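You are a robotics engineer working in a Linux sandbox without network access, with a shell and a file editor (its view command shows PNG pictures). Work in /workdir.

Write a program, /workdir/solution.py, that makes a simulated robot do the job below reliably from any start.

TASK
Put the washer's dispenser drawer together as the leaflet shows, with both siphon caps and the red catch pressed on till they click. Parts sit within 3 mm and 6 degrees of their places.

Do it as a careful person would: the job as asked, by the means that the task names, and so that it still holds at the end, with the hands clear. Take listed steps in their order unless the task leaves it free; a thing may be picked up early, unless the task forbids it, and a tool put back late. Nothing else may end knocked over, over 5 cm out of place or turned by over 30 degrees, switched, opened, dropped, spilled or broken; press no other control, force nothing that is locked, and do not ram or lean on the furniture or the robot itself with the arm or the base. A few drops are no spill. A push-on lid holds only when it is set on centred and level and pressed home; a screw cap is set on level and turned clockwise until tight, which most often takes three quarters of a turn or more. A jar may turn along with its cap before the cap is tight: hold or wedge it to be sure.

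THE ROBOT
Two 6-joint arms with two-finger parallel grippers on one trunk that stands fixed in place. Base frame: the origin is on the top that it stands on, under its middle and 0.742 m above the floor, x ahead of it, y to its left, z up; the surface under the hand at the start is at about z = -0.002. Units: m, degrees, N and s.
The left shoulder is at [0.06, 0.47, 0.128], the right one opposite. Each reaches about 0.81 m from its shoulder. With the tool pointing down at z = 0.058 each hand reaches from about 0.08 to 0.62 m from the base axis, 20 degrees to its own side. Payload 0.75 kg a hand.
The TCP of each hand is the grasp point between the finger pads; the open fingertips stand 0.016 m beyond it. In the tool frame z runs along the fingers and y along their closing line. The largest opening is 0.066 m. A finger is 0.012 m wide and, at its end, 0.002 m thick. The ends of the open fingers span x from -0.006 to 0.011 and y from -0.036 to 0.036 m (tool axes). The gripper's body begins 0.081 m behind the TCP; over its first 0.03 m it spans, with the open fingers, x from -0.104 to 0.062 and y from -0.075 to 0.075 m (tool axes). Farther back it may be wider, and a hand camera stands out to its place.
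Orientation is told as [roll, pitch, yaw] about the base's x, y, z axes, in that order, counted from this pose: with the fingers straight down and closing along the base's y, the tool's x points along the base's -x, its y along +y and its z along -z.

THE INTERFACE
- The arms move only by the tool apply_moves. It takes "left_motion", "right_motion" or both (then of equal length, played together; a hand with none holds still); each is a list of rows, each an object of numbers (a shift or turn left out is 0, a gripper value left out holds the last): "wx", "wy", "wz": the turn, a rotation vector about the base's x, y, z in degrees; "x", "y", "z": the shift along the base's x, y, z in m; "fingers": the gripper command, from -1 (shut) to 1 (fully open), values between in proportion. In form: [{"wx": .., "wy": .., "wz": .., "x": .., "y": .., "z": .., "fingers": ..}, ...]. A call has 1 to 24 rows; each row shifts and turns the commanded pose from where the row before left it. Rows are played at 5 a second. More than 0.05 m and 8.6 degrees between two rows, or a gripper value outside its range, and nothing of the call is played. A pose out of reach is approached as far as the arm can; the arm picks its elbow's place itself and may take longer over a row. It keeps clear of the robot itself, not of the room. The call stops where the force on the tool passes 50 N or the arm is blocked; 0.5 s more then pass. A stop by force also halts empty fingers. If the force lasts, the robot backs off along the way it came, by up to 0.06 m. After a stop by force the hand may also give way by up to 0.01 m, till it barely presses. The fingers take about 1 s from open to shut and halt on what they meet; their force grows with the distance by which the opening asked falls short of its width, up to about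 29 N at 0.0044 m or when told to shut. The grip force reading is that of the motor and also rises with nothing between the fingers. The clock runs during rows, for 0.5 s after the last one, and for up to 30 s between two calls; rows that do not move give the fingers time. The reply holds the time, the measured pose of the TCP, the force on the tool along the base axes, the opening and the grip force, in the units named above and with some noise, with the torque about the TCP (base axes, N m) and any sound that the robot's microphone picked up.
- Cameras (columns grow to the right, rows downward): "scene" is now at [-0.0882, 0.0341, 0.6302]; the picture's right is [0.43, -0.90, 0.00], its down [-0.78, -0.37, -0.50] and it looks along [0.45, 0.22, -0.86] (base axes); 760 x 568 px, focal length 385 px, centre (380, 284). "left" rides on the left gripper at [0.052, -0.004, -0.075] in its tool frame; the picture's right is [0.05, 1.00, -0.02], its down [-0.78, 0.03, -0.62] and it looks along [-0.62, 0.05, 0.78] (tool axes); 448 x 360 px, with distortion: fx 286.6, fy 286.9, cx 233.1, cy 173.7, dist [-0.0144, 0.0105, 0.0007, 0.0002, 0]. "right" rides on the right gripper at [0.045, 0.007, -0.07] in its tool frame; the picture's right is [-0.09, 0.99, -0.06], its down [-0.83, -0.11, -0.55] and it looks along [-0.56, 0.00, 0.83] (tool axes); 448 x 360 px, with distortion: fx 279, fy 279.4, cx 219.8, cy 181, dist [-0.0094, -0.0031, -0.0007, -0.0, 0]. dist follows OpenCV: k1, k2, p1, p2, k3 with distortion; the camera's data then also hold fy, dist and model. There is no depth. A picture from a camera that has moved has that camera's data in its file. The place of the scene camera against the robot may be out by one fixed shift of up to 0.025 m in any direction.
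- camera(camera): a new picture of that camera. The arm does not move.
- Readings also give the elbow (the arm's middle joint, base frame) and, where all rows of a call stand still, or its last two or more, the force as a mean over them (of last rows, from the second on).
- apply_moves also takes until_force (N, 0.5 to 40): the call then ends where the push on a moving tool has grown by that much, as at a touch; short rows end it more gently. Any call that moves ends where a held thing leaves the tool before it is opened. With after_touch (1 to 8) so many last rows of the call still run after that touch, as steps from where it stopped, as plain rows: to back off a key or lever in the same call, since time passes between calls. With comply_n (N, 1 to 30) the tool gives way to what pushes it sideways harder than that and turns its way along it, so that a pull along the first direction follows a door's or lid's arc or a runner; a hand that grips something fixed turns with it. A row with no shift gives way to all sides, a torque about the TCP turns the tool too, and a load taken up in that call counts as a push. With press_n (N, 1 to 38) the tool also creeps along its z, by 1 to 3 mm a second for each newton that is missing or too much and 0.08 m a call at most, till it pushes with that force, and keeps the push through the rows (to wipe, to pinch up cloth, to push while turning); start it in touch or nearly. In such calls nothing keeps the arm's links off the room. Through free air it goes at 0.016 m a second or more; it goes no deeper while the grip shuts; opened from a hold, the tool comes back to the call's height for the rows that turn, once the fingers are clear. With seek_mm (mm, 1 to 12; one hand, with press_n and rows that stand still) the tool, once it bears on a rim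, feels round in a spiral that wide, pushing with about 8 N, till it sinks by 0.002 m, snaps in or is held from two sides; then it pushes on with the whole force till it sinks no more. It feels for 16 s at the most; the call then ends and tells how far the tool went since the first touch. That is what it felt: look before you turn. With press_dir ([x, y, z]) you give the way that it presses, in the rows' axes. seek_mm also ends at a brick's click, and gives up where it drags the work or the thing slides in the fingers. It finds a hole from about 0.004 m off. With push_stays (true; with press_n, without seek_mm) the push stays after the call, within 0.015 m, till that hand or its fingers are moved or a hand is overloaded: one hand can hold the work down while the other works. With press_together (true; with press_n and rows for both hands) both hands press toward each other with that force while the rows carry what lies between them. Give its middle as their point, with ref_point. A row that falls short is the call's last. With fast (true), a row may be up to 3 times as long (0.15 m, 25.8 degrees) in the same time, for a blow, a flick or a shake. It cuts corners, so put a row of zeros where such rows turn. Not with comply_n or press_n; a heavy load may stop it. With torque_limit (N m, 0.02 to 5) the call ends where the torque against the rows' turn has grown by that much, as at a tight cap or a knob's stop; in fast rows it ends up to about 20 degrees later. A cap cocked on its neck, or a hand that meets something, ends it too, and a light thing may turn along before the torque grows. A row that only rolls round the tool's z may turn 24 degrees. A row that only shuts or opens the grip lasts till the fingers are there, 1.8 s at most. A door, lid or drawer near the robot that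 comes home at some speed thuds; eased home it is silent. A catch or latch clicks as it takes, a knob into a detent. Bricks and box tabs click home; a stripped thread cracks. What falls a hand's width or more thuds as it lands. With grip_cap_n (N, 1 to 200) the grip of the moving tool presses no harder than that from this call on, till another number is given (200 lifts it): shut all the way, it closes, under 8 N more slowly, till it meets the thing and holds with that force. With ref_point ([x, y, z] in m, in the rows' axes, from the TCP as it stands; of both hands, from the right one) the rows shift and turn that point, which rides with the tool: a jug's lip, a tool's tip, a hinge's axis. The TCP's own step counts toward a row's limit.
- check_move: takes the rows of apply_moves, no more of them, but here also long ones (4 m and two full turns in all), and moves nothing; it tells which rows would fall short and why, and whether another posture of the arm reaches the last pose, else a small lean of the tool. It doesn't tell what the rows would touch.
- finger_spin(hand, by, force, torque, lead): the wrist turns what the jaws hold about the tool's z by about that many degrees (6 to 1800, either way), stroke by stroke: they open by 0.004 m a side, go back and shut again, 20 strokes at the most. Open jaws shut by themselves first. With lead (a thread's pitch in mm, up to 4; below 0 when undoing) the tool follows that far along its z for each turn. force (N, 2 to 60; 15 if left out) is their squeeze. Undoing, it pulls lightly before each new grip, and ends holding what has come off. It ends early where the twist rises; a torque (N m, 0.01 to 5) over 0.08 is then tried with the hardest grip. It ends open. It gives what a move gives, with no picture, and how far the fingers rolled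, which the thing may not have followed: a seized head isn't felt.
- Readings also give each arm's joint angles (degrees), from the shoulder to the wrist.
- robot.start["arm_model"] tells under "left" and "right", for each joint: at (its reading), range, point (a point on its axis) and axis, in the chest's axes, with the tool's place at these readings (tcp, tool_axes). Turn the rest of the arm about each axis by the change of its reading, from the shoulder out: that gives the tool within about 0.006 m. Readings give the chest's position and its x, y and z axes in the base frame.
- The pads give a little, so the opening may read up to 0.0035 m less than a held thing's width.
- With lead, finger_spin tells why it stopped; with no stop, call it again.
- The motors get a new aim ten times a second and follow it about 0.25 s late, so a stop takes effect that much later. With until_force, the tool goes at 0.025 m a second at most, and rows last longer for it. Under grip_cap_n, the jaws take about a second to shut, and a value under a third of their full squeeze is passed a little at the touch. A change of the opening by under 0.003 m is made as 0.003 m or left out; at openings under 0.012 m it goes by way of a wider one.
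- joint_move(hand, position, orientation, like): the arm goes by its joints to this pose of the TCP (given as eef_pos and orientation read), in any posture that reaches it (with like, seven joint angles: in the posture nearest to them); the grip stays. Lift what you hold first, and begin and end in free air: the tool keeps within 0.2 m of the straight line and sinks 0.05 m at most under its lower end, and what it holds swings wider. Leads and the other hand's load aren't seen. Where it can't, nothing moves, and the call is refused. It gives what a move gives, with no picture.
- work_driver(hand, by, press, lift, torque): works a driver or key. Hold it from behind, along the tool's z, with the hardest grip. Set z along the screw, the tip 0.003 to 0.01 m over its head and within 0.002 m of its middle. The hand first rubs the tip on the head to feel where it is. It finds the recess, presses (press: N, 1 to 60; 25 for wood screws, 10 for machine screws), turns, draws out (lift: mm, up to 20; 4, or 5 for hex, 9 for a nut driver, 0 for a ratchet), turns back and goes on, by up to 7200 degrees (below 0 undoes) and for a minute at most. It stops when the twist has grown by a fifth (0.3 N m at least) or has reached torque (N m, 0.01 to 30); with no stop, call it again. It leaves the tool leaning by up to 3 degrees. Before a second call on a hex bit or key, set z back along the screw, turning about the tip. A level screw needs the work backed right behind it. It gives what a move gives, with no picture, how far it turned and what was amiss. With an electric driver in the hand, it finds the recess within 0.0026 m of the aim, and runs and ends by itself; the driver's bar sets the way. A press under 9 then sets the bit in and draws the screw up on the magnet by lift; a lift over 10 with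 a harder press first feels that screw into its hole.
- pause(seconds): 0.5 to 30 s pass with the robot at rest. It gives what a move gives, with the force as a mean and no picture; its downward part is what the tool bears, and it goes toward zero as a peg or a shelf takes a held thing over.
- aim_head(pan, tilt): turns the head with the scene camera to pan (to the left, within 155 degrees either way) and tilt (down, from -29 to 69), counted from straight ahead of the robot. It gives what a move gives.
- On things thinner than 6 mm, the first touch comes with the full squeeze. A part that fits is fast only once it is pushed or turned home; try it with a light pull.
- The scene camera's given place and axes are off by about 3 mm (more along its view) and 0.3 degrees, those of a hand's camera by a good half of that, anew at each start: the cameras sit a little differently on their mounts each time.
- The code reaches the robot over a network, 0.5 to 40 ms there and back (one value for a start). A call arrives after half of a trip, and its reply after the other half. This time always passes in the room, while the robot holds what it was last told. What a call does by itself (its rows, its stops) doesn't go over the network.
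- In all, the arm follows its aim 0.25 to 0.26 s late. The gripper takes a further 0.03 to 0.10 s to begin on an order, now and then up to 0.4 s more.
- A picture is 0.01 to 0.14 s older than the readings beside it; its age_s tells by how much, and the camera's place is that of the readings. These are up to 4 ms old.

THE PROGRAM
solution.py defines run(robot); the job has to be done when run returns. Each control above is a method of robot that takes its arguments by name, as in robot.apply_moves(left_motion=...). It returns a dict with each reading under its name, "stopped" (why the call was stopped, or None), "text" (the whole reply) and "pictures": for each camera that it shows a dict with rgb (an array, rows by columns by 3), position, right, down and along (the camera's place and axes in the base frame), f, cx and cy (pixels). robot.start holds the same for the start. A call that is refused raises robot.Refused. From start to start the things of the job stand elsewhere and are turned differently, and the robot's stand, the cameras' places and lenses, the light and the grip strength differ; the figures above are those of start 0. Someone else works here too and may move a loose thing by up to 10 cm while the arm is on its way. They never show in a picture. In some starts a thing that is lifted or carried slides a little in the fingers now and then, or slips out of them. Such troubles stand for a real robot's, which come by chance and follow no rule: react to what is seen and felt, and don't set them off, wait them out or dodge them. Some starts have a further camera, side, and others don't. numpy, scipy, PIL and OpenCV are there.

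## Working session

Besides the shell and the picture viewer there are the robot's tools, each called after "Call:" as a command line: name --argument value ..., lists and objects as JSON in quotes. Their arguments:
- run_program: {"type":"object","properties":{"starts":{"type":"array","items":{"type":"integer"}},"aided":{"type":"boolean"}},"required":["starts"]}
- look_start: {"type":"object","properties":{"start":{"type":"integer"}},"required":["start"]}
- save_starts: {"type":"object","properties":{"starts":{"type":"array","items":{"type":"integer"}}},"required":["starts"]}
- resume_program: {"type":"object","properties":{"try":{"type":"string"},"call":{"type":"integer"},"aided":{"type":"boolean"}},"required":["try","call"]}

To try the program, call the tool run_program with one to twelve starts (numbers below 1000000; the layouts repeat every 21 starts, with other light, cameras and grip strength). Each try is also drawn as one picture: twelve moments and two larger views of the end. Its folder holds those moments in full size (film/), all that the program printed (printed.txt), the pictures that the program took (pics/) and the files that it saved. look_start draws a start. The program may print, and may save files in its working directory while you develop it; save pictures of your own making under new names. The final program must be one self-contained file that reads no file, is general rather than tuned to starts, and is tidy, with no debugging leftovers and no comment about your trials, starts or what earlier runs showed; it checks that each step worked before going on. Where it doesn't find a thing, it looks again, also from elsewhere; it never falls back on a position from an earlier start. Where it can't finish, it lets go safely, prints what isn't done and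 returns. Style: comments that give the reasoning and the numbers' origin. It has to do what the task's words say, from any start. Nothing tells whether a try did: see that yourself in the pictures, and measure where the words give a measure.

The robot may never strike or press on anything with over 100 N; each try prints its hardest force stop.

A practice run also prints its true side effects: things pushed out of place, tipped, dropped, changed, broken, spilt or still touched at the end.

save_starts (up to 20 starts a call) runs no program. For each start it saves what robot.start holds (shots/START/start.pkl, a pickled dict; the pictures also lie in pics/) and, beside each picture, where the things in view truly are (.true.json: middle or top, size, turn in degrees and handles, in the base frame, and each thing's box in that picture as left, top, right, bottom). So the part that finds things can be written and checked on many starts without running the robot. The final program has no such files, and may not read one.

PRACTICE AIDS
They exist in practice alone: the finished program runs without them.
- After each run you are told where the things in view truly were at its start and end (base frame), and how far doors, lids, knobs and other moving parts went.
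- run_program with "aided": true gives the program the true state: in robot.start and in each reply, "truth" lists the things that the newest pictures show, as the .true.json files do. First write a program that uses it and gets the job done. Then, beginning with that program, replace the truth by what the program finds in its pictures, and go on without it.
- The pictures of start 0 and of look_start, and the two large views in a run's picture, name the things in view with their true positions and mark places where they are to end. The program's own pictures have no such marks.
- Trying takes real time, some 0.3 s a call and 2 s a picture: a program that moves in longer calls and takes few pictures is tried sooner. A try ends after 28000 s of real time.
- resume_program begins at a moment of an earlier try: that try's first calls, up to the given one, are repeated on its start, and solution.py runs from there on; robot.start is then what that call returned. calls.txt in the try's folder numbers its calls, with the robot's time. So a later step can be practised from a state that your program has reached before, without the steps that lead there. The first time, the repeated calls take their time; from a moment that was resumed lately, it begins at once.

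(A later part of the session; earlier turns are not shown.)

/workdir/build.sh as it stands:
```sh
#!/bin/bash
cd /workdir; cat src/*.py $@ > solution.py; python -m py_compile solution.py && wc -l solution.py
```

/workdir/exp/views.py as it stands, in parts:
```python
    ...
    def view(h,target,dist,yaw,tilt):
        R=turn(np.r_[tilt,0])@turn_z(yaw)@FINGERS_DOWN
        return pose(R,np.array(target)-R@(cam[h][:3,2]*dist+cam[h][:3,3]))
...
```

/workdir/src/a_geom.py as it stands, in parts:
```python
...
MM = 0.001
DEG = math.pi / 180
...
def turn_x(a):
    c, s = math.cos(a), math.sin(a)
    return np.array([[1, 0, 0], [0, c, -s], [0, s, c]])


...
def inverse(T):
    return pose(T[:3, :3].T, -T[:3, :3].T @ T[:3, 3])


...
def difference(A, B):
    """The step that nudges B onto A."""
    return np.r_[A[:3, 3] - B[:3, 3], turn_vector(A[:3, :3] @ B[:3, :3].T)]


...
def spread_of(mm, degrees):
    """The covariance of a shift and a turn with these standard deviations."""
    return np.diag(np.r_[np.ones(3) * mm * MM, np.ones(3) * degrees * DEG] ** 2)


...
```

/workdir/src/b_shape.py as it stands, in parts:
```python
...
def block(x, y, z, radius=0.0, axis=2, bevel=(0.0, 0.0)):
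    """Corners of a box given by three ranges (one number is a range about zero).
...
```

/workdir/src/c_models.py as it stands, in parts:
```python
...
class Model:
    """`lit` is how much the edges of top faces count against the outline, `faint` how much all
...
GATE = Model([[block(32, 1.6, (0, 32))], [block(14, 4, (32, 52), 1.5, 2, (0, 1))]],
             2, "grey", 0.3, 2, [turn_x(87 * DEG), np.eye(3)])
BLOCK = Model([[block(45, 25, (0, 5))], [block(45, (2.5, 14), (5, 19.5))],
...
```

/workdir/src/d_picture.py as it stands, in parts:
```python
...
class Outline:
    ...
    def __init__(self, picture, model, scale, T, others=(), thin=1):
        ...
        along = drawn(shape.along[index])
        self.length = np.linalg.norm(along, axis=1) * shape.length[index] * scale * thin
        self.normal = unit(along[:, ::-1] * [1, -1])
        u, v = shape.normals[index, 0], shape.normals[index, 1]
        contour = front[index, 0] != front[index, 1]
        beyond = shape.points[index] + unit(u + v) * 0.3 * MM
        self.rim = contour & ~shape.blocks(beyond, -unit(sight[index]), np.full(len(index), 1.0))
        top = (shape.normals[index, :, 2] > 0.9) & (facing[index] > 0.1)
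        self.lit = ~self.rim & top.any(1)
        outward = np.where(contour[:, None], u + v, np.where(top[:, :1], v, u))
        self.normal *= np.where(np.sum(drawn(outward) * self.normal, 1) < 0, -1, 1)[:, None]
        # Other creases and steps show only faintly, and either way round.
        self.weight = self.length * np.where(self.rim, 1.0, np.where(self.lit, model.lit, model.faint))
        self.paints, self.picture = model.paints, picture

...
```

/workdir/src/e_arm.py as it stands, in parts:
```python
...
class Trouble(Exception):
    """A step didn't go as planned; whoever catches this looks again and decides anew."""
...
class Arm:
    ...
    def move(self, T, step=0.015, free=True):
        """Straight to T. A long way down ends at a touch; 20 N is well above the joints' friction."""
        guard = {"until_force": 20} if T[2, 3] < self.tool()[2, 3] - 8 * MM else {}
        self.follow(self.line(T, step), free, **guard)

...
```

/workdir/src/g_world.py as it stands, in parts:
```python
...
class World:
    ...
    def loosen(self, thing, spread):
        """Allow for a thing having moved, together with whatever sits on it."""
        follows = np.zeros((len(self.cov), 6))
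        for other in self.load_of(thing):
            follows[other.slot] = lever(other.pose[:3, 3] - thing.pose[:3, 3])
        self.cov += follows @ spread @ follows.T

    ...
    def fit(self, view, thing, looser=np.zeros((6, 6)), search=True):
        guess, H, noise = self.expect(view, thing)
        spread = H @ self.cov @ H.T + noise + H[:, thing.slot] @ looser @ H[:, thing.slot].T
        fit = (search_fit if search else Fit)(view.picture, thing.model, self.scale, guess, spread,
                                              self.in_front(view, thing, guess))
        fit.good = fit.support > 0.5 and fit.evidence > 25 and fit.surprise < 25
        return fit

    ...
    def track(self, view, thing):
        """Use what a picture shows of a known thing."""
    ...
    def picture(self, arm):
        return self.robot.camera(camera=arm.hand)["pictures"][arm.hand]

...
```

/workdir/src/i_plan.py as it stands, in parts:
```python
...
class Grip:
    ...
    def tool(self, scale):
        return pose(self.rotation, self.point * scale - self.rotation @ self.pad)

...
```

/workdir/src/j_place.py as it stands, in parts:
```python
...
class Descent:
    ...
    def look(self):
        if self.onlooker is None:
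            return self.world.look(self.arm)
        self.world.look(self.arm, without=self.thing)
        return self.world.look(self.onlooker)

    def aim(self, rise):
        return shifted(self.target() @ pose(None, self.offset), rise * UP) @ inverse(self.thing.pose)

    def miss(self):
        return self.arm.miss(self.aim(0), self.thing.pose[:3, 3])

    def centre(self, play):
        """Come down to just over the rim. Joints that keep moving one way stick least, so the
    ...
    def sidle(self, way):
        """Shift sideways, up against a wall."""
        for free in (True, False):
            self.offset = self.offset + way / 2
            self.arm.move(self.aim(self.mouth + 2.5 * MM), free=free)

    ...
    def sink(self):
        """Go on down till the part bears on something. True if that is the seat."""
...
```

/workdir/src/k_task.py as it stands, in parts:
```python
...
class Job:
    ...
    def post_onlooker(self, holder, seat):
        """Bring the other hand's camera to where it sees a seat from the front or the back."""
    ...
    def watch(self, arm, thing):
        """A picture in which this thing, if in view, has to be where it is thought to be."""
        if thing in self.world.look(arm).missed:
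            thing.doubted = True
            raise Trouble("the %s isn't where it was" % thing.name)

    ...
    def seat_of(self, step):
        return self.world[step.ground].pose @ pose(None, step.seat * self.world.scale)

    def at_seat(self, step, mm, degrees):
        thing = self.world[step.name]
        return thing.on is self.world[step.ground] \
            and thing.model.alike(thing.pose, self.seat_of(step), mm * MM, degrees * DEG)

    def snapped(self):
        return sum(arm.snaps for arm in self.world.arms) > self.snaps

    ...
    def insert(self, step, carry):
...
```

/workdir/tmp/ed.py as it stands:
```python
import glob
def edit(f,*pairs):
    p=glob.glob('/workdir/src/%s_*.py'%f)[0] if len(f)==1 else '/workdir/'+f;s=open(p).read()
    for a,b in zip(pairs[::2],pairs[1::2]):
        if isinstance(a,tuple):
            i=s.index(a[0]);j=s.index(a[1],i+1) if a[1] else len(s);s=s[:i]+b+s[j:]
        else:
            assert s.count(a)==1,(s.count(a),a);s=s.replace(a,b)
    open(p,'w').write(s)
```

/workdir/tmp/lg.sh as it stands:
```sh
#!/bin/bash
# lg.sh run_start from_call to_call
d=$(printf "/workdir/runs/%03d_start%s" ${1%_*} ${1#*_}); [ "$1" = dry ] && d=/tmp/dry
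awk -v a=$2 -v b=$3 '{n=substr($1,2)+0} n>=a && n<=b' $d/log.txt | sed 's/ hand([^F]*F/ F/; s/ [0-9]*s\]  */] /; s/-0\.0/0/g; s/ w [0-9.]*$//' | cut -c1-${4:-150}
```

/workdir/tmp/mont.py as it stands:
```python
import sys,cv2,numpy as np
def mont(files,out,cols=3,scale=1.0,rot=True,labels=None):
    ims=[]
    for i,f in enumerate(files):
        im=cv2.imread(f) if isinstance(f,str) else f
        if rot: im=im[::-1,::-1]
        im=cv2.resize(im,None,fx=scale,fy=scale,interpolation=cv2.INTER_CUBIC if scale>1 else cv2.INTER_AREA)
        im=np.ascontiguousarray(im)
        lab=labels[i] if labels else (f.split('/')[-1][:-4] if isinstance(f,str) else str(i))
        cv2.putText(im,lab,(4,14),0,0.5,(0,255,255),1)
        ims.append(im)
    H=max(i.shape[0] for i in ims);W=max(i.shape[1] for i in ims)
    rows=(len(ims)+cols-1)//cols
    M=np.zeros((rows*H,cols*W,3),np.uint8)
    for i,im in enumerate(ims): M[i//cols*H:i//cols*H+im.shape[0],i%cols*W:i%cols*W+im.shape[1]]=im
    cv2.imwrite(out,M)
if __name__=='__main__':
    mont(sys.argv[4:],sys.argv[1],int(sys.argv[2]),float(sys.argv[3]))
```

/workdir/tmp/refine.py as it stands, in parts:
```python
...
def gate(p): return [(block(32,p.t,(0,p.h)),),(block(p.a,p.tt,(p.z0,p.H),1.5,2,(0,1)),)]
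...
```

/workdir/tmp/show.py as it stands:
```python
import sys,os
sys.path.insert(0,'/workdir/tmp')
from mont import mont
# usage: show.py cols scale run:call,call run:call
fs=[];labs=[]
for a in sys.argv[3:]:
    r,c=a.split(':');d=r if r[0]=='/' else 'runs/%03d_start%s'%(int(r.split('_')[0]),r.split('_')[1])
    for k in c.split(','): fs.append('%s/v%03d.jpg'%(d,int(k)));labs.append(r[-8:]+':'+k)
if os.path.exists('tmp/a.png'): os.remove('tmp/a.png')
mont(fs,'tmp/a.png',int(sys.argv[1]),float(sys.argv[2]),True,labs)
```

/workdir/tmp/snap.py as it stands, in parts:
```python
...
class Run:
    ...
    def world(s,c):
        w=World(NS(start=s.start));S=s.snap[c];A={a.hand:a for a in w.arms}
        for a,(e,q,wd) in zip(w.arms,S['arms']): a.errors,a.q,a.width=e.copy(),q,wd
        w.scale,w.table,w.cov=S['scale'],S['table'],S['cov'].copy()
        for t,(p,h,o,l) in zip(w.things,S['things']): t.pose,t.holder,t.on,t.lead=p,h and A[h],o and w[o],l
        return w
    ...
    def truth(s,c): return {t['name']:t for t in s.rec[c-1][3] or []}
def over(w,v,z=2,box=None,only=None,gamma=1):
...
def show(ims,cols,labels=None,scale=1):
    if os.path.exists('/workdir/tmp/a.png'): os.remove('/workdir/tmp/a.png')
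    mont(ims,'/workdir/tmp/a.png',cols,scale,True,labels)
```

```bash
cd /workdir/tmp && cat > e1.py <<'EOF'
from ed import edit
edit('j',
('    def sidle(self, way):','    def sink(self):'),
'''    def feel_in(self, way):
        """Shift that way, up against a wall. Then bear down lightly and, while that gains nothing,
        sway along the wall. True once past the rim."""
        for free in (True, False):
            self.offset = self.offset + way / 2
            self.arm.move(self.aim(self.mouth + 2.5 * MM), free=free)
        sways = [1] * 2 + [-1] * 5 + [1] * 7
        while sways and self.miss()[2] > self.mouth - 11 * MM:
            rise = self.miss()[2]
            self.arm.move(self.aim(rise - 2.5 * MM), free=False)
            if self.miss()[2] > rise - MM:
                self.offset[0] += sways.pop(0) * 1.5 * MM
        return bool(sways)

''',
'''                self.look()
                check = check if rise >= check else -1
''','''                self.look()
                check = check if rise >= check else -1
                if self.onlooker:  # it is in its guides by now, and these know the way best
                    self.offset = self.offset + self.miss() * [1, 1, 0] @ self.target()[:3, :3]
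''')
edit('k',
'''    def watch(self, arm, thing):
        """A picture in which this thing, if in view, has to be where it is thought to be."""
        if thing in self.world.look(arm).missed:
''','''    @staticmethod
    def confirm(thing, view):
        """If this picture takes in the thing's place, it has to show the thing there."""
        if thing in view.missed:
''',
'''        self.watch(arm, thing)
        arm.move(aim(0.025))
        self.watch(arm, thing)
''','''        self.confirm(thing, world.look(arm))
        arm.move(aim(0.025))
        self.confirm(thing, world.look(arm))
''',
'''        self.watch(arm, world["drawer"])''','''        self.confirm(world["drawer"], world.look(arm))''',
('        # Where the pictures err by more','            world.loosen(drawer, spread_of((1, 1, 0)'),
'''        if step.sidles.any():
            descent.onlooker = self.post_onlooker(arm, self.seat_of(step))
        # Where the pictures err by more than the play, a millimetre to one side finds the way in.
        for offset in [(0, 0)] * 3 + [(0, 0.8), (0, -0.8), (1, 0), (-1, 0), (0, 1.6), (0, -1.6)]:
            descent.offset = np.r_[offset, 0] * MM + step.sidles
            self.confirm(drawer, descent.look())
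            if np.linalg.norm(difference(inverse(thing.pose), carry.grip.tool(world.scale))[3:]) > 15 * DEG:
                raise Trouble("the %s has swivelled in the fingers" % step.name)
            arm.move(descent.aim(descent.mouth + 0.011))
            self.confirm(drawer, descent.look())
            descent.centre(step.play)
            entered = not step.sidles.any() or descent.feel_in(-2 * step.sidles)
            arrived = entered and descent.sink() or self.snapped()
''',
"if self.at_seat(step, 3, 6) and","if self.at_seat(step, 4.5, 10) and")
EOF
python e1.py && cd .. && tmp/lg.sh 13_1 30 100 170
```

```text
[30] look r  
[32] look r  
[32] found drawer (265.2 97.6 22.7) up 1.00 lead 3.2 n 7
[32] found fascia (208.7 -336.7 29.2) up 1.00 lead 0.9 n 2
[32] found softener insert (436.0 109.3 18.4) up 1.00 lead 0.0 n 6
[32] found bleach insert (370.8 318.7 18.4) up 1.00 lead 0.0 n 4
[32] found block (217.6 -82.5 5.8) up 1.00 lead 0.0 n 6
[32] found gate (218.0 -82.8 25.9) up 1.00 lead 0.0 n 5
[32] found softener cap (234.0 268.4 7.0) up 0.07 lead 3.7 n 5
[32] found bleach cap (418.4 216.6 7.0) up 0.07 lead 4.1 n 5
[32] found catch (354.4 -52.0 5.0) up 0.00 lead 0.0 n 6
[32] STEP gate 
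[32] INSPECT drawer 3.2
[34] look r drawer 0.83/1088/1 bI 0.85/197/0 block 0.94/126/0 sC 0.88/88/0 bC 0.90/79/0 catch 0.95/110/0 
[34] INSPECT gate 0.0
[36] look r drawer 0.77/385/2 block 0.88/486/1 gate 0.75/127/2 catch 0.97/103/0 
[37] PICK gate left lean 12 at (218.1 -82.9 24.8) lead 0.0 s 0.925 table -4.1 expect
[39] (-1.1 1.5 -46.2)(-0.5 0.4 0.1) F (-2.3 12.1 -2.3)
[40] (-0.6 1.6 -46.3)(-0.6 0.6 0.4) F (-1.9 10.1 -1.9)
[41] look l drawer 0.75/124/1 block 0.84/480/5 gate 0.74/164/3 
[42] (2.1 -0.4 -25.1)(-0.3 -0.1 -0.4) F (-3.0 12.2 -1.1)
[43] look l drawer 0.88/139/1 block 0.77/466/1 gate 0.78/171/1 
[44] (0.7 -0.9 -16.5)(-0.1 0.2 -0.1) F (0.1 -2.4 3.8)
[45] (-0.9 0.2 -9.4)(-0.1 0.1 0.1) F (1.4 -1.6 3.0)
[46] (0.9 -0.4 -3.4)(0.1 0 -0.1) F (-0.6 1.1 3.1)
[47] (-0.1 -1.0 1.1)(0 0.1 0.1) F (-0.1 -3.6 3.1)
[48] (-0.1 -1.0 1.1)(0 0.1 0.1) F (-1.7 6.0 1.5)
[49] in hand (-0.1 0 1.1)(0.0 0.1 0) F (0.0 -0.4 -3.7)
[50] look l gate 0.79/201/6 drawer 0.79/135/0 block 0.88/364/2 
[50] LOWER gate to (233.8 84.1 -1.2) mouth 29.6
[51] (-152.3 -64.4 51.9)(-4.4 -1.4 13.5) F (-0.2 -1.5 -4.0)
[52] (0.4 -0.8 54.1)(0.0 -0.2 0.4) F (2.7 -8.0 0.2)
[53] look l gate 0.85/125/1 drawer 0.89/843/7 block 0.88/74/0 
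[53] TROUBLE the gate has swivelled in the fingers
[53] STEP gate 
[53] LOWER gate to (233.9 84.1 -1.5) mouth 29.6
[54] (0.8 0.4 53.6)(0 -0.2 -0.3) F (0.1 -1.6 2.7)
[55] look l gate 0.78/102/15 drawer 0.89/827/4 block 0.87/258/1 
[56] (-0.1 -0.7 40.2)(-0.2 0.1 0.3) F (-0.4 -1.2 2.6)
[57] look l gate 0.80/108/2 drawer 0.91/877/6 block 0.86/241/5 
[58] (1.0 0.1 35.4)(0 -0.2 0.4) F (-1.0 -1.0 3.1)
[59] (0.5 -0.3 33.2)(0 -0.1 0.4) F (0.6 -1.1 3.5)
[60] (0.1 -0.2 33.0)(0 -0.1 0.2) F (0.4 -2.7 0.7)
[60] sink
[61] (-0.8 0 30.7)(-0.1 0 -0.3) F (-0.1 -0.5 2.0)
[62] (-0.3 0.7 27.2)(0.0 -0.2 -0.4) F (-1.0 -1.6 3.9)
[63] (-0.2 0.7 24.1)(0.1 -0.2 -0.3) F (-0.1 -0.1 3.2)
[64] look l gate 0.96/114/2 drawer 0.90/896/3 block 0.86/203/2 
[64] SUNK False (6.3 -3.7 18.0)
[65] (-0.1 -7.6 48.2)(-14.9 -0.1 -0.2) F (-0.1 0.4 -5.2)
[66] look l gate 0.97/115/0 drawer 0.92/820/0 block 0.87/279/1 
[67] (0.3 -0.4 40.3)(-0.2 0.1 -0.3) F (-1.9 5.9 -0.7)
[68] look l gate 0.97/116/0 drawer 0.90/841/0 block 0.86/226/1 
[69] (-0.8 -0.9 37.0)(-0.2 0.4 -0.1) F (-0.5 -1.6 3.4)
[70] (-0.5 1.2 33.2)(0.1 -0.2 -0.1) F (0.8 1.2 1.4)
[71] (0 0.2 32.2)(-0.1 -0.1 -0.1) F (0.8 -4.6 0.6)
[72] (-0.1 0.1 32.2)(-0.1 0.0 -0.1) F (-0.9 -1.2 0.1)
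[72] sink
[73] (0.1 0.0 29.1)(-0.2 0.2 0.1) F (-0.2 -1.1 3.2)
[74] (-1.3 -0.6 27.0)(-0.2 0.2 -0.3) F (-0.3 0.6 2.6)
[75] look l gate 0.97/115/0 drawer 0.87/847/1 block 0.86/184/1 
[76] (-0.7 -0.4 22.7)(0.1 0.0 -0.1) F (-0.2 0.0 2.9)
[77] (-0.5 -0.2 20.3)(0 0.2 0.1) F (0.1 -0.9 2.9)
[78] (-0.5 -0.3 17.8)(-0.1 0.3 0.0) F (1.0 -0.9 2.8)
[79] (-0.5 -0.6 13.9)(-0.3 0.0 0) F (-0.5 -0.5 3.0)
[80] (0 -0.1 10.7)(0.0 0.1 -0.1) F (0.0 -1.4 3.3)
[81] (-0.7 0.0 7.5)(-0.2 -0.1 -0.4) F (1.2 -0.1 1.8)
[82] (0.0 0.0 5.0)(0.0 0 -0.1) F (0.7 0.1 2.6)
[83] (-0.7 -0.5 2.5)(-0.2 0.3 0) F (-0.4 -1.9 2.9)
[84] (-0.6 -0.5 0.0)(-0.1 0.2 0.1) F (0.8 -0.8 3.5)
[85] (-0.5 -0.4 -3.2)(-0.1 0.2 -0.1) F (-0.1 -1.0 3.0)
[86] (-0.4 -1.0 -6.2)(-0.1 0.2 0) F (0.3 -1.8 3.1)
[87] (-0.8 -0.7 -7.3)(-0.2 0.2 0.0) F (0.9 0.4 5.8)
[88] (-1.1 -1.4 -7.6)(-0.5 0.1 -0.1) F (-2.7 3.3 11.2)
[88] SUNK True (0.7 -1.6 -7.6)
[92] look l drawer 0.91/984/8 block 0.83/152/0 MISSED ['gate']
[92] STEP gate (-1.1 -1.4 -7.6)(-0.5 0.1 -0.1)
[92] PICK gate left lean 0 at (232.7 80.8 14.8) lead 0.0 s 0.925 table -5.4 expect
[93] (0.2 -2.0 -47.4)(-1.4 26.7 0.2) F (-0.2 -1.5 -4.6)
[94] (-0.8 0.6 -45.5)(-0.2 0.1 0.1) F (-3.5 6.5 -1.5)
[95] (-0.3 0.8 -45.7)(0 -0.1 0.1) F (-3.3 6.9 -1.1)
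[96] look l drawer 0.94/1022/1 MISSED ['gate']
[96] TROUBLE the gate isn't where it was
[96] STEP gate (-1.1 -1.4 -7.6)(-0.5 0.1 -0.1)
[96] INSPECT gate 0.0
[99] look l drawer 0.90/1619/1 block 0.87/220/1 MISSED ['gate']
```

```bash
cd /workdir && python tmp/show.py 3 0.55 13_1:43,50,53,57,64,75,92,96,99 && grep -E "^\[(50|51|52|53|54|56|58|63|65|67|88) " runs/013_start1/log.txt | cut -c1-200
```

```text
[50 82s]   look l gate 0.79/201/6 drawer 0.79/135/0 block 0.88/364/2 
[50 82s] LOWER gate to (233.8 84.1 -1.2) mouth 29.6
[51 84s]      (-152.3 -64.4 51.9)(-4.4 -1.4 13.5) hand(0.8 0.5 -0.3)(-1.5 -4.2 -0.4) F (-0.2 -1.5 -4.0) w 24.7
[52 86s]      (0.4 -0.8 54.1)(0.0 -0.2 0.4) hand(0.8 0.5 -0.3)(-1.5 -4.2 -0.4) F (2.7 -8.0 0.2) w 24.7
[53 86s]   look l gate 0.85/125/1 drawer 0.89/843/7 block 0.88/74/0 
[53 86s] TROUBLE the gate has swivelled in the fingers
[53 86s] STEP gate 
[53 86s] LOWER gate to (233.9 84.1 -1.5) mouth 29.6
[54 91s]      (0.8 0.4 53.6)(-0.0 -0.2 -0.3) hand(-7.2 0.8 4.2)(-1.4 28.7 -0.1) F (0.1 -1.6 2.7) w 24.7
[56 92s]      (-0.1 -0.7 40.2)(-0.2 0.1 0.3) hand(-6.3 0.7 2.7)(-1.5 28.9 -0.1) F (-0.4 -1.2 2.6) w 24.7
[58 94s]      (1.0 0.1 35.4)(-0.0 -0.2 0.4) hand(-6.1 0.7 2.3)(-1.6 29.0 -0.1) F (-1.0 -1.0 3.1) w 24.7
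[63 100s]      (-0.2 0.7 24.1)(0.1 -0.2 -0.3) hand(-6.1 0.7 2.3)(-1.6 29.0 -0.1) F (-0.1 -0.1 3.2) w 24.7
[65 102s]      (-0.1 -7.6 48.2)(-14.9 -0.1 -0.2) hand(2.0 0.6 -5.8)(-1.5 14.2 -0.2) F (-0.1 0.4 -5.2) w 24.7
[67 104s]      (0.3 -0.4 40.3)(-0.2 0.1 -0.3) hand(1.9 0.6 -5.5)(-1.5 14.3 -0.2) F (-1.9 5.9 -0.7) w 24.7
[88 126s]      (-1.1 -1.4 -7.6)(-0.5 0.1 -0.1) hand(1.8 0.5 -5.2)(-1.5 14.5 -0.2) F (-2.7 3.3 11.2) w 24.7
[88 126s] SUNK True (0.7 -1.6 -7.6)
```

View /workdir/tmp/a.png

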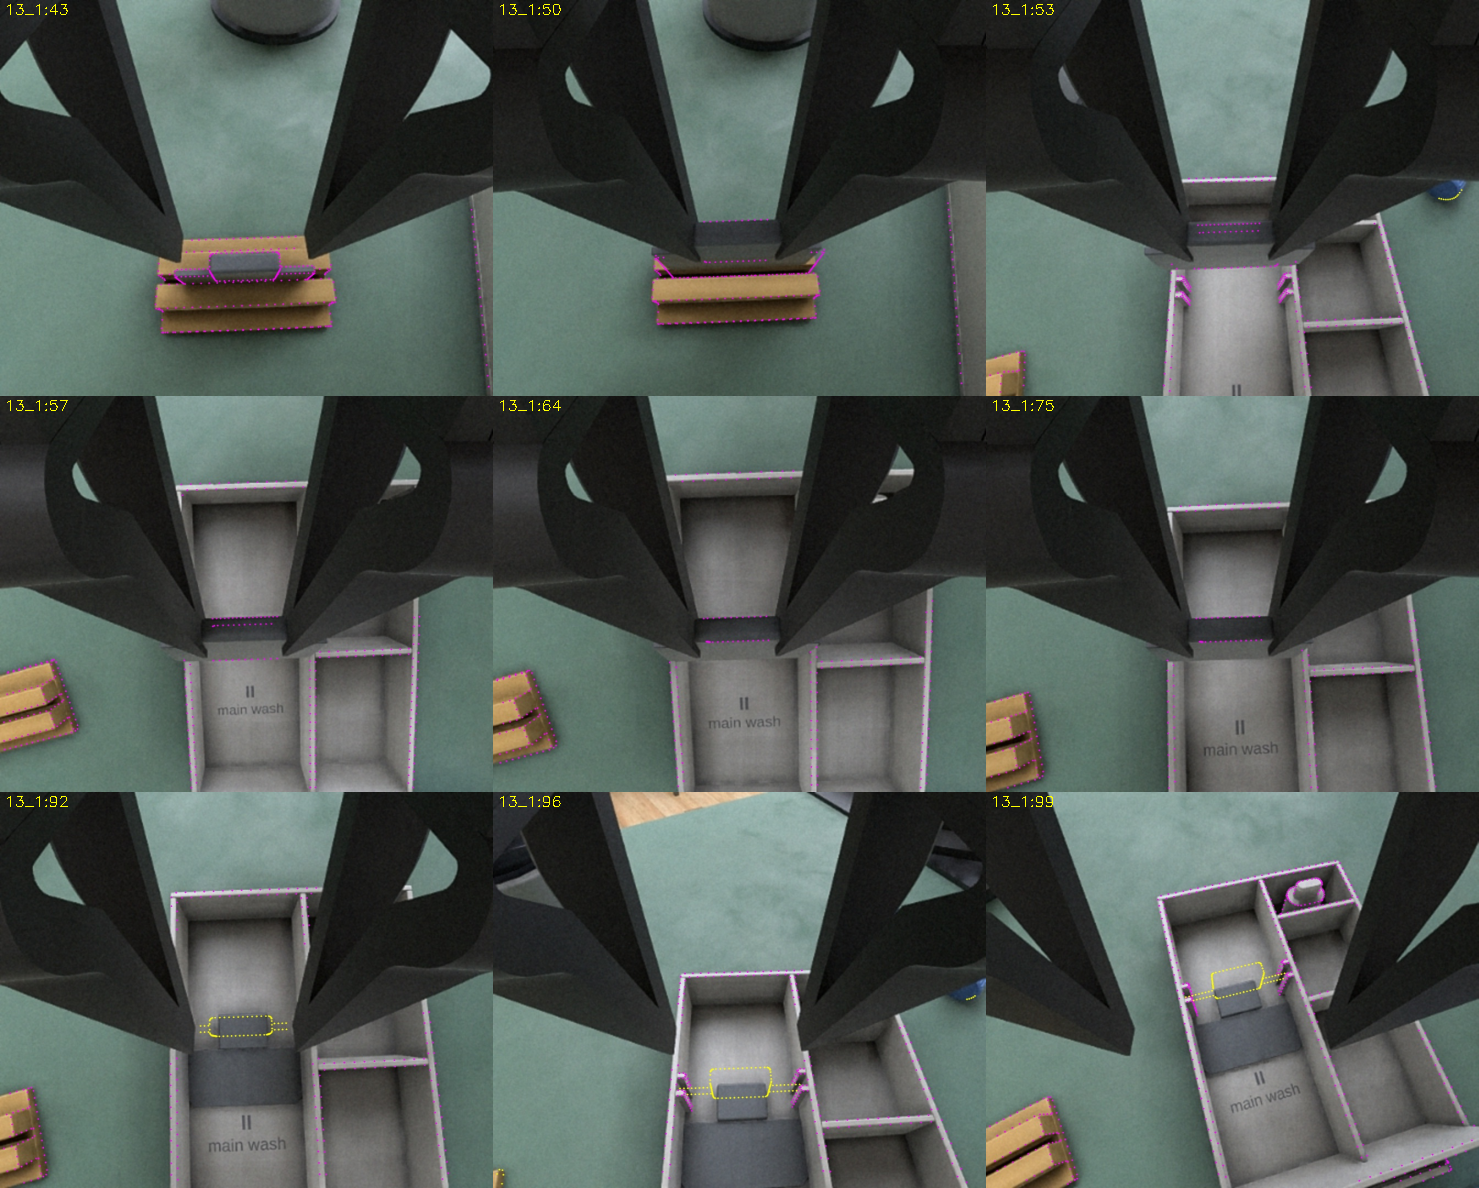

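```bash
cd /workdir && for r in 8 15 13 17 19 2 3; do echo == $r; awk '/PICK gate/{p=1} /STEP catch/{p=0} p' runs/013_start$r/log.txt | grep -E "look|STEP|PICK" | sed -E 's/ [0-9]+s\] +/] /; s/(block|sI|bI|sC|bC|catch|fascia) [0-9./]+ ?//g' | head -12 | cut -c1-80 | tr '\n' ' ' | sed 's/look //g; s/drawer/dr/g'; echo; done
```

```text
== 8
[44] PICK gate left lean -24 at (409.2 -51.0 31.4) lead 0.0 s 1.016 table 0.1 ex [47] l gate 0.77/361/1  [49] l gate 0.78/435/1  [56] l gate 0.77/437/4  [59] l gate 0.65/365/0 dr 0.86/729/1  [61] l gate 0.59/326/12 dr 0.85/794/0  [68] l gate 0.58/300/1 dr 0.85/828/4  [83] l dr 0.84/1011/2 gate 0.57/252/3  [83] STEP gate (-0.1 -0.7 1.6)(0.9 2.1 179.4) 
== 15
[45] PICK gate left lean -34 at (354.2 -77.0 31.7) lead 0.0 s 1.040 table -0.7 e [48] l dr 0.89/211/3 gate 0.70/217/1  [50] l dr 0.91/147/1 gate 0.71/260/1  [57] l gate 0.58/307/9 dr 0.92/209/2  [60] l gate 0.62/294/2 dr 0.81/554/3  [62] l gate 0.65/309/0 dr 0.80/529/1  [70] l gate 0.70/316/0 dr 0.74/658/1  [87] l dr 0.71/830/1 gate 0.64/182/6  [87] STEP gate (-1.4 -0.7 -2.2)(0.6 -6.2 179.6) [87] PICK gate left lean 12 at (388.0 72.5 27.0) lead 0.0 s 1.040 table -1.8 exp [92] l dr 0.80/1041/3 MISSED ['gate'] [92] STEP gate (-1.4 -0.5 -2.3)(0.5 -6.2 179.7) 
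== 13
[37] PICK gate left lean 0 at (222.8 313.5 26.4) lead 0.0 s 1.027 table -4.8 exp [40] l dr 0.77/849/8 gate 0.70/164/3  [42] l dr 0.80/675/2 gate 0.71/197/1  [49] l gate 0.82/261/0 dr 0.82/499/1  [52] l gate 0.63/201/0 dr 0.89/960/2  [54] l gate 0.52/168/1 dr 0.89/962/1  [60] l gate 0.58/189/0 dr 0.89/980/0  [75] l dr 0.90/1094/0 MISSED ['gate'] [75] STEP gate (-0.1 0.9 -0.5)(0.2 0.2 -0.0) 
== 17
[45] PICK gate left lean 0 at (38.7 120.1 29.6) lead 0.0 s 1.069 table -2.1 expe [48] l gate 0.66/177/6  [50] l gate 0.66/207/1  [57] l gate 0.77/316/3  [60] l gate 0.69/284/0 dr 0.73/886/2  [62] l gate 0.65/266/1 dr 0.85/1014/1  [73] l gate 0.67/269/0 dr 0.83/916/1  [79] l gate 0.73/263/1 dr 0.83/842/15  [81] l gate 0.73/268/0 dr 0.84/838/5  [83] l gate 0.73/258/14 dr 0.82/805/3  [93] l dr 0.86/1003/2 gate 0.61/195/3  [93] STEP gate (-1.8 -0.9 -1.2)(-1.0 2.0 1.5) 
== 19
[39] PICK gate right lean 0 at (369.6 -37.6 23.2) lead 0.0 s 0.969 table -6.7 ex [44] r dr 0.66/591/6 gate 0.72/157/1  [46] r dr 0.64/619/4 gate 0.72/189/1  [53] r gate 0.82/252/0 dr 0.68/488/2  [56] r gate 0.69/215/1 dr 0.84/812/2  [58] r gate 0.64/202/1 dr 0.84/811/1  [67] r gate 0.64/201/0 dr 0.83/829/1  [82] r dr 0.88/1003/0 MISSED ['gate'] [82] STEP gate (-0.1 -0.3 -0.8)(0.1 -0.1 179.6) 
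== 2
[37] PICK gate left lean 0 at (324.5 370.7 25.1) lead 0.0 s 0.999 table -4.4 exp [40] l gate 0.71/152/2  [42] l gate 0.73/188/1  [49] l gate 0.73/233/8  [53] l gate 0.70/217/8 dr 0.83/884/3  [55] l gate 0.68/209/1 dr 0.85/887/1  [74] l gate 0.63/186/0 dr 0.85/919/2  [88] l dr 0.86/1013/2 gate 0.56/177/1  [88] STEP gate (0.3 -0.5 0.6)(0.4 -1.0 -0.1) 
== 3
[45] PICK gate left lean 0 at (197.8 -16.0 22.9) lead 0.0 s 0.960 table -6.9 exp [48] l dr 0.90/238/1 gate 0.77/186/2  [50] l dr 0.86/108/0 gate 0.79/220/1  [57] l gate 0.89/306/0 dr 0.87/215/2  [61] l gate 0.69/238/0 dr 0.75/621/9  [63] l gate 0.65/217/8 dr 0.72/612/1  [73] l gate 0.67/223/1 dr 0.71/621/2  [87] l dr 0.76/756/1 gate 0.60/217/1  [87] STEP gate (-0.1 -0.1 1.6)(1.0 0.6 -0.1) 
```

```bash
cd /workdir/tmp && export OMP_NUM_THREADS=1 OPENBLAS_NUM_THREADS=1 && cat lib.py | head -20 && cat > t1.py <<'EOF'
from snap import *
ims=[];labs=[]
for r,cs in (('13_8',(49,56,61,83)),('13_15',(57,62,87)),('13_13',(54,75))):
    R=Run(r)
    for c in cs:
        w=R.world(c);v=R.view(w,c)
        for n in ('gate','drawer'): w.track(v,w[n])
        im=over(w,v,4,'gate',['gate'],.75);k=480/im.shape[1];im=cv2.resize(im,None,fx=k,fy=k,interpolation=cv2.INTER_AREA)[:330]
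        ims.append(cv2.copyMakeBorder(im,0,330-len(im),0,0,0));labs.append('%s:%d'%(r,c))
show(ims,3,labs)
EOF
cd .. && ./build.sh exp/dev.py && cd tmp && python t1.py
```

```text
import glob,pickle,sys,time,os
sys.path.insert(0,'/workdir/tmp')
for _f in sorted(glob.glob('/workdir/src/*.py')): exec(compile(open(_f).read(),_f,'exec'),globals())
from mont import mont
np.set_printoptions(precision=3,suppress=True,linewidth=200)
2186 solution.py
```

View /workdir/tmp/a.png

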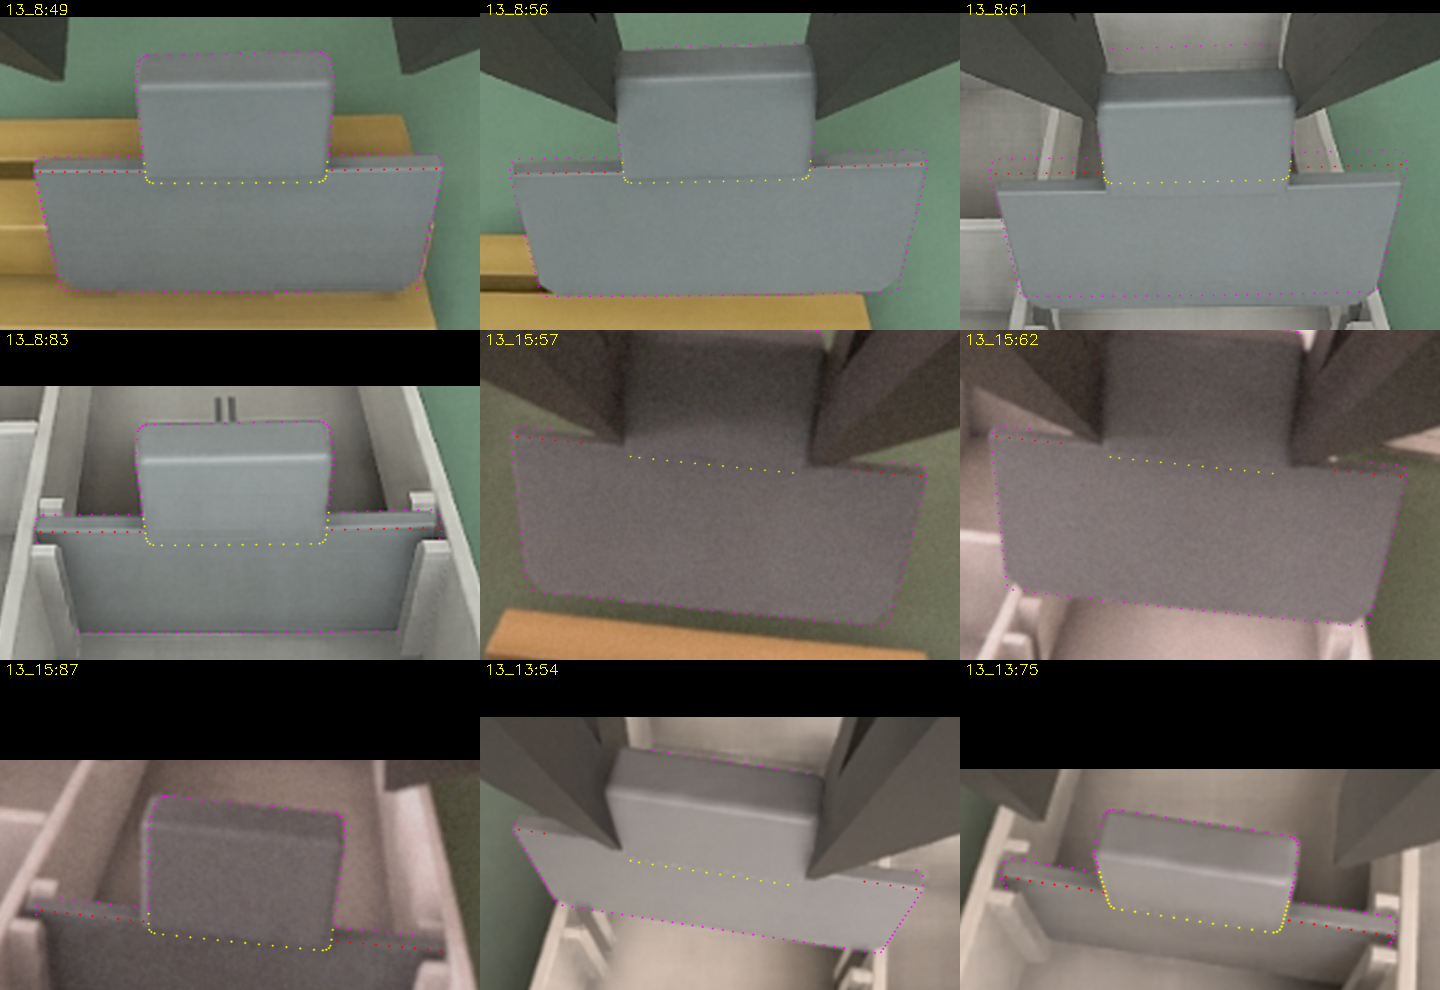

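```bash
cd /workdir/tmp && cat retrack.py; echo ------; cat refine.py | head -50; python - <<'EOF'
import sys;sys.path.insert(0,'/workdir/tmp')
from snap import *
R=Run('13_8');print(R.truth(61)['liquid gate'],R.truth(61)['dispenser drawer'])
EOF
```

```text
from snap import *
from fake import NAMES
LONG={v[0]:k for k,v in NAMES.items()}
def errs(R,w,c,st):
    th,g=w[st.name],w[st.ground];T=R.truth(c)
    if LONG[st.name] not in T or LONG[st.ground] not in T: return None
    E=inverse(g.pose)@th.holder.tool()@th.pose;m=th.model.shape.middle*w.scale;e=apply(E,m)/MM
    A,B=T[LONG[st.name]],T[LONG[st.ground]];t=((np.array(A['centre'])-B['centre'])@turn_z(heading(g.pose[:3,0]))+g.model.shape.middle*w.scale)/MM if 0 else ((np.array(A['centre'])-B['centre'])@turn_z(B['yaw']*DEG)+g.model.shape.middle*w.scale)/MM
    return np.r_[e-t,math.acos(min(1,E[2,2]))/DEG,A['tilt']]
def retrack(R,name,model=None,prior=((1.2,.7,1.2),(1.5,2.5,1.5)),blind=False):
    """the first carry to the seat, from the looks before the pick to the first two looks over the seat"""
    st=next(s for s in STEPS if s.name==name);C=sorted(k for k in R.snap if k!='chk');i=[t.name for t in World(NS(start=R.start)).things].index(name)
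    L=open(R.d+'/log.txt').read().split('\n');c1=next((int(l[1:].split()[0]) for l in L if 'LOWER '+name in l and 'mouth 0.0' not in l),None)
    if c1 is None: return None
    k=C.index(c1);w=R.world(C[k-2]);th=w[name]
    if model: th.model=model
    for c in C[k-2:k+3]:
        S=R.snap[c];a=w.arms[int(S['hand']=='right')]
        if c==c1:
            a._read(R.rec[c-3][2]);want=S['things'][i][0];H=min((inverse(a.tool())@th.pose@t for t in th.model.twins),key=lambda H:np.linalg.norm(difference(H,want)[3:]))
            p=pose(None,apply(inverse(want),PAD));off=difference(H@p,want@p);held=nudged(pose(None,PAD),off*[1,0,1,0,1,0])@shifted(want,-PAD);ab=lever(held[:3,3]-PAD);w.put(th,held,ab@spread_of(*prior)@ab.T,holder=a)
        a.q,a.width=S['arms'][w.arms.index(a)][1:];w.picture=lambda arm:R.data(c);v=w.look(a)
        if blind and th.holder: th.pose=held
    e=errs(R,w,c,st)
    return None if e is None else np.r_[e,v.fits[th].support if th in v.fits else 0,difference(th.pose,held)[4]/DEG]
def fas(h=68.3,b=2.5,r=3,top=50.5,gx=44): return Model([[block(75, (-8.4, 5.6), (0, h), r, 2, (0, b))],[block(41, (-13.6, -8.4), (12.3, 17.2), 2.2, 0)],[block((30.7, gx), (5.6, 12.8), (0, 45))], [block((-gx, -30.7), (5.6, 12.8), (0, 45))],[block(gx, (5.6, 12.8), (45, top))]],3, "white", 0.4, 1)
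if __name__=='__main__':
    RS=[Run(r) for r in '12_0 12_7 13_2 13_3 13_8 13_13 13_17 13_19'.split()]
    for k in eval(sys.argv[1]):
        kk={a:k.pop(a) for a in('prior','blind') if a in k};E=np.array([retrack(R,'fascia',fas(**k),**kk) for R in RS]);print(k,kk,'\n x',E[:,0].round(1),'z',E[:,2].round(1),'piv',E[:,6].round(1),'sup %.3f'%E[:,5].mean())
    print('y',E[:,1].round(1),'true tilt',E[:,4])
------
from snap import *
import calib
from fake import true_poses
def gate(p): return [(block(32,p.t,(0,p.h)),),(block(p.a,p.tt,(p.z0,p.H),1.5,2,(0,1)),)]
def fascia(p): return [(block(p.L,(p.y0,p.y1),(0,p.h),p.r,2,(0,p.b2)),),(block(p.hw,(p.hy,p.y0),(p.h0,p.h1),2.,0),),(block((30.7,p.cw),(p.y1,p.cy),(0,45)),),(block((-p.cw,-30.7),(p.y1,p.cy),(0,45)),),(block(p.cw,(p.y1,p.cy),(45,p.ch)),)]
def blk(p): return [(block(p.L,p.W,(0,p.b)),),(block(p.l,(p.s0,p.s1),(p.b,p.h)),),(block(p.l,(-p.s1,-p.s0),(p.b,p.h)),)]
SP={'gate':(gate,dict(t=1.5,h=32,a=14,tt=4,z0=31.5,H=52),2,(),'liquid gate'),
'fascia':(fascia,dict(L=75,y0=-8.3,y1=5.6,h=68,r=3,b2=2.5,hw=41,hy=-13.2,h0=11.5,h1=16.5,cw=44,cy=12.8,ch=51),3,('L','y1'),'fascia panel'),
'block':(blk,dict(L=45,W=25,b=5,l=45,s0=2.5,s1=14,h=19.5),4,('L',),None),
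'softener insert':(calib.insert,dict(a=26.2,b=41.2,h=46,r=6,w=3.2,ri=3,pr=4.9,ph=36,bv=2.5,pb=1.8),4,('b','h'),'softener insert'),
'catch':(lambda p:[(block(p.a,p.t,(0,p.h),p.r,2,(0,p.bv)),block(p.sa,p.sb,(0,12),4))],dict(a=14,t=9.1,h=22,r=8.8,bv=1.7,sa=9.1,sb=4.3),2,(),'release catch'),
'softener cap':(calib.cap,dict(r=9,zh=42,ri=6,R=12,bv=1.5),3,(),'softener siphon cap'),
'drawer':(calib.drawer,dict(yf=-86.5,tf=3,b=64,h=36,xd=5.5,y1=2,y2=58.9,yg=23.5,xp=34,yp=75.5,zt=41,tw=37.8,th=50,hf=56,w=3.2,yt=-93.5,tt=3,t0=8,pw=13.1,pt=8,zp=30,gw=8.7,gt=3.9,rs=4.2,rt=1.6,rh=36,rl=3.8,bv=1.3),5,('yf','hf'),'dispenser drawer')}
Rs=[Run(r) for r in sys.argv[2:]]
for name in sys.argv[1].split(','):
    build,P,sp,fix,old=SP[name];V=[]
    for R in Rs:
        s=true_poses({t['name']:t for t in R.start['truth']})[1];n=0
        for c in R.snap:
            w=R.world(c);th=w[name]
            if th.pose is None or th.holder and th.holder.hand!=R.snap[c]['hand']: continue
            v=R.view(w,c);G,H,N=w.expect(v,th)
            if np.linalg.norm(apply(G,th.model.shape.middle))>.2: continue
            ot=w.in_front(v,th,G);S=H@w.cov@H.T+N+spread_of(1.5,1.5);f=Fit(v.picture,th.model,s,G,S,ot);v.picture._slopes={}
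            if f.support>.6 and f.evidence>120 and n<25: n+=1;V.append(NS(p=v.picture,s=s,G=G,S=S,ot=ot,f=f,lab=R.name+':%d'%c))
    keys=[k for k in P if k not in fix];P0=dict(P)
    for it in range(6):
        m=Model(build(NS(**P)),sp,th.model.colour,th.model.lit);sh=m.shape
        def pts(P):
            c=np.vstack([x for s in build(NS(**P)) for x in s])*MM;a=c[sh.rows[:,0].astype(int)];b=c[sh.rows[:,1].astype(int)];return a+(b-a)*sh.rows[:,2:3]
        dP=np.stack([(pts({**P,k:P[k]+1e-3})-sh.points)/1e-3 for k in keys],2)
        H=np.eye(len(keys));g=np.array([P0[k]-P[k] for k in keys],float)
        for v in V:
            v.f=f=Fit(v.p,m,v.s,v.G,v.S,v.ot,start=v.f.pose,reaches=(4,3) if it<4 else (2,2));v.p._slopes={}
            if f.support<.5: continue
            o=f.outline;X=apply(f.pose,o.points);miss=np.sum((f.aims-v.p.project(X))*o.normal,1);side=o.normal*v.p.focal/X[:,2:];mv=np.c_[side,-np.sum(side*X[:,:2],1)/X[:,2]]
            J=np.c_[mv,np.cross(X-f.pose[:3,3],mv)];K=np.einsum('nj,njk->nk',mv@f.pose[:3,:3]*v.s,dP[o.index]);w_=o.weight*f.agree/2.45
            St=np.linalg.inv(v.S);Ai=np.linalg.inv(J.T@(J*w_[:,None])+St);B=J.T@(K*w_[:,None])
            H+=K.T@(K*w_[:,None])-B.T@Ai@B;g+=K.T@(w_*miss)-B.T@Ai@(J.T@(w_*miss)+St@difference(v.G,f.pose))
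        for k,x in zip(keys,np.linalg.solve(H,g)*1.3): P[k]+=x
        if name=='catch': P['r']=min(P['r'],P['t']-.1);P['sb']=max(P['sb'],4.05)
        for k in('bv','b2','pb'):
            if k in P: P[k]=max(P[k],.2)
    sup=np.array([v.f.support for v in V]);print(name,len(V),np.percentile(sup,[0,10,50,90]),' '.join('%s=%.2f(%.2f)'%(k,P[k],e) for k,e in zip(keys,np.sqrt(np.diag(np.linalg.inv(H))))))
{'name': 'liquid gate', 'centre': [0.409, 0.183, 0.066], 'size': [0.065, 0.008, 0.053], 'yaw': -133.0, 'tilt': 0, 'foot_top_z': [0.04, 0.093]} {'name': 'dispenser drawer', 'centre': [0.447, 0.187, 0.028], 'size': [0.13, 0.19, 0.057], 'yaw': 47.0, 'tilt': 0, 'foot_top_z': [-0.001, 0.056]}
```

```bash
cd /workdir/tmp && export OMP_NUM_THREADS=1 OPENBLAS_NUM_THREADS=1 && python - <<'EOF'
import re
s=open('refine.py').read()
s=re.sub(r"def gate\(p\).*\n","def gate(p): return [(np.vstack([block(p.L-p.c,p.t,(0,p.ch))[:4],block(p.L,p.t,(p.ch,p.h))]),),(block(p.a,p.tt,(p.z0,p.H),1.5),)]\n",s)
s=s.replace("dict(t=1.5,h=32,a=14,tt=4,z0=31.5,H=52),2,()","dict(L=32,c=2.5,ch=2.5,t=1.5,h=32,a=14,tt=4,z0=31.5,H=51.6),2,()")
s=s.replace("        for c in R.snap:\n","        for c in [c for c in R.snap if c!='chk']:\n").replace("f.support>.6 and","f.support>.55 and").replace("n<25","n<12")
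s=s.replace("m=Model(build(NS(**P)),sp,th.model.colour,th.model.lit)","m=Model(build(NS(**P)),sp,th.model.colour,th.model.lit,faint=th.model.faint)")
open('refine.py','w').write(s)
from ed import edit
edit('d',"self.lit = ~self.rim & top.any(1)","self.lit = ~self.rim & top.any(1) & (model.lit > 0)")
edit('c','''             2, "grey", 0.3, 2, [turn_x(87 * DEG), np.eye(3)])''','''             2, "grey", 0, 2, [turn_x(87 * DEG), np.eye(3)], faint=0.4)''')
EOF
time python refine.py gate 13_8 13_15 13_13 13_17 13_19 13_2 13_3 12_0 12_7
```

```text
gate 79 [0.53  0.574 0.664 0.773] L=31.97(0.06) c=2.75(0.17) ch=3.55(0.24) t=1.34(0.01) h=32.29(0.10) a=13.98(0.03) tt=3.83(0.02) z0=32.99(0.12) H=51.66(0.13)
real	0m20.213s
user	0m19.109s
sys	0m1.060s
```

```bash
cd /workdir/tmp && export OMP_NUM_THREADS=1 OPENBLAS_NUM_THREADS=1 && python - <<'EOF'
from ed import edit
edit('c','GATE = Model([[block(32, 1.6, (0, 32))], [block(14, 4, (32, 52), 1.5, 2, (0, 1))]],','GATE = Model([[np.vstack([block(29.2, 1.35, (0, 3))[:4], block(32, 1.35, (3.3, 32.2))])],\n              [block(14, 3.85, (32.2, 51.7), 1.5)]],')
EOF
cat > t1.py <<'EOF'
from snap import *
ims=[];labs=[]
for r,cs in (('13_8',(49,56,61,83)),('13_15',(57,62,87)),('13_13',(54,75))):
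    R=Run(r)
    for c in cs:
        w=R.world(c);v=R.view(w,c);g=w['gate'];w.loosen(g,spread_of(1,1.5))
        for n in ('drawer','gate'): w.track(v,w[n])
        f=w.fit(v,g);o=f.outline;z=4
        im=cv2.resize(v.picture.rgb[:,:,::-1],None,fx=z,fy=z,interpolation=cv2.INTER_CUBIC)
        for q,a,r_ in zip(o.uv,f.agree,o.rim): cv2.circle(im,tuple((((q+.5)*z-.5)*16).round().astype(int).tolist()),40 if r_ else 25,(0,int(255*a),int(255*(1-a))),-1,cv2.LINE_AA,4)
        U=o.uv;a=np.maximum(U.min(0)-12,0)*z;b=(U.max(0)+12)*z;im=im[int(a[1]):int(b[1]),int(a[0]):int(b[0])]
        k=480/im.shape[1];im=cv2.resize(im,None,fx=k,fy=k,interpolation=cv2.INTER_AREA)[:310]
        ims.append(cv2.copyMakeBorder(im,0,310-len(im),0,0,0));labs.append('%s:%d %.2f'%(r,c,f.support))
show(ims,3,labs)
EOF
python t1.py
```

```text
(no output)
```

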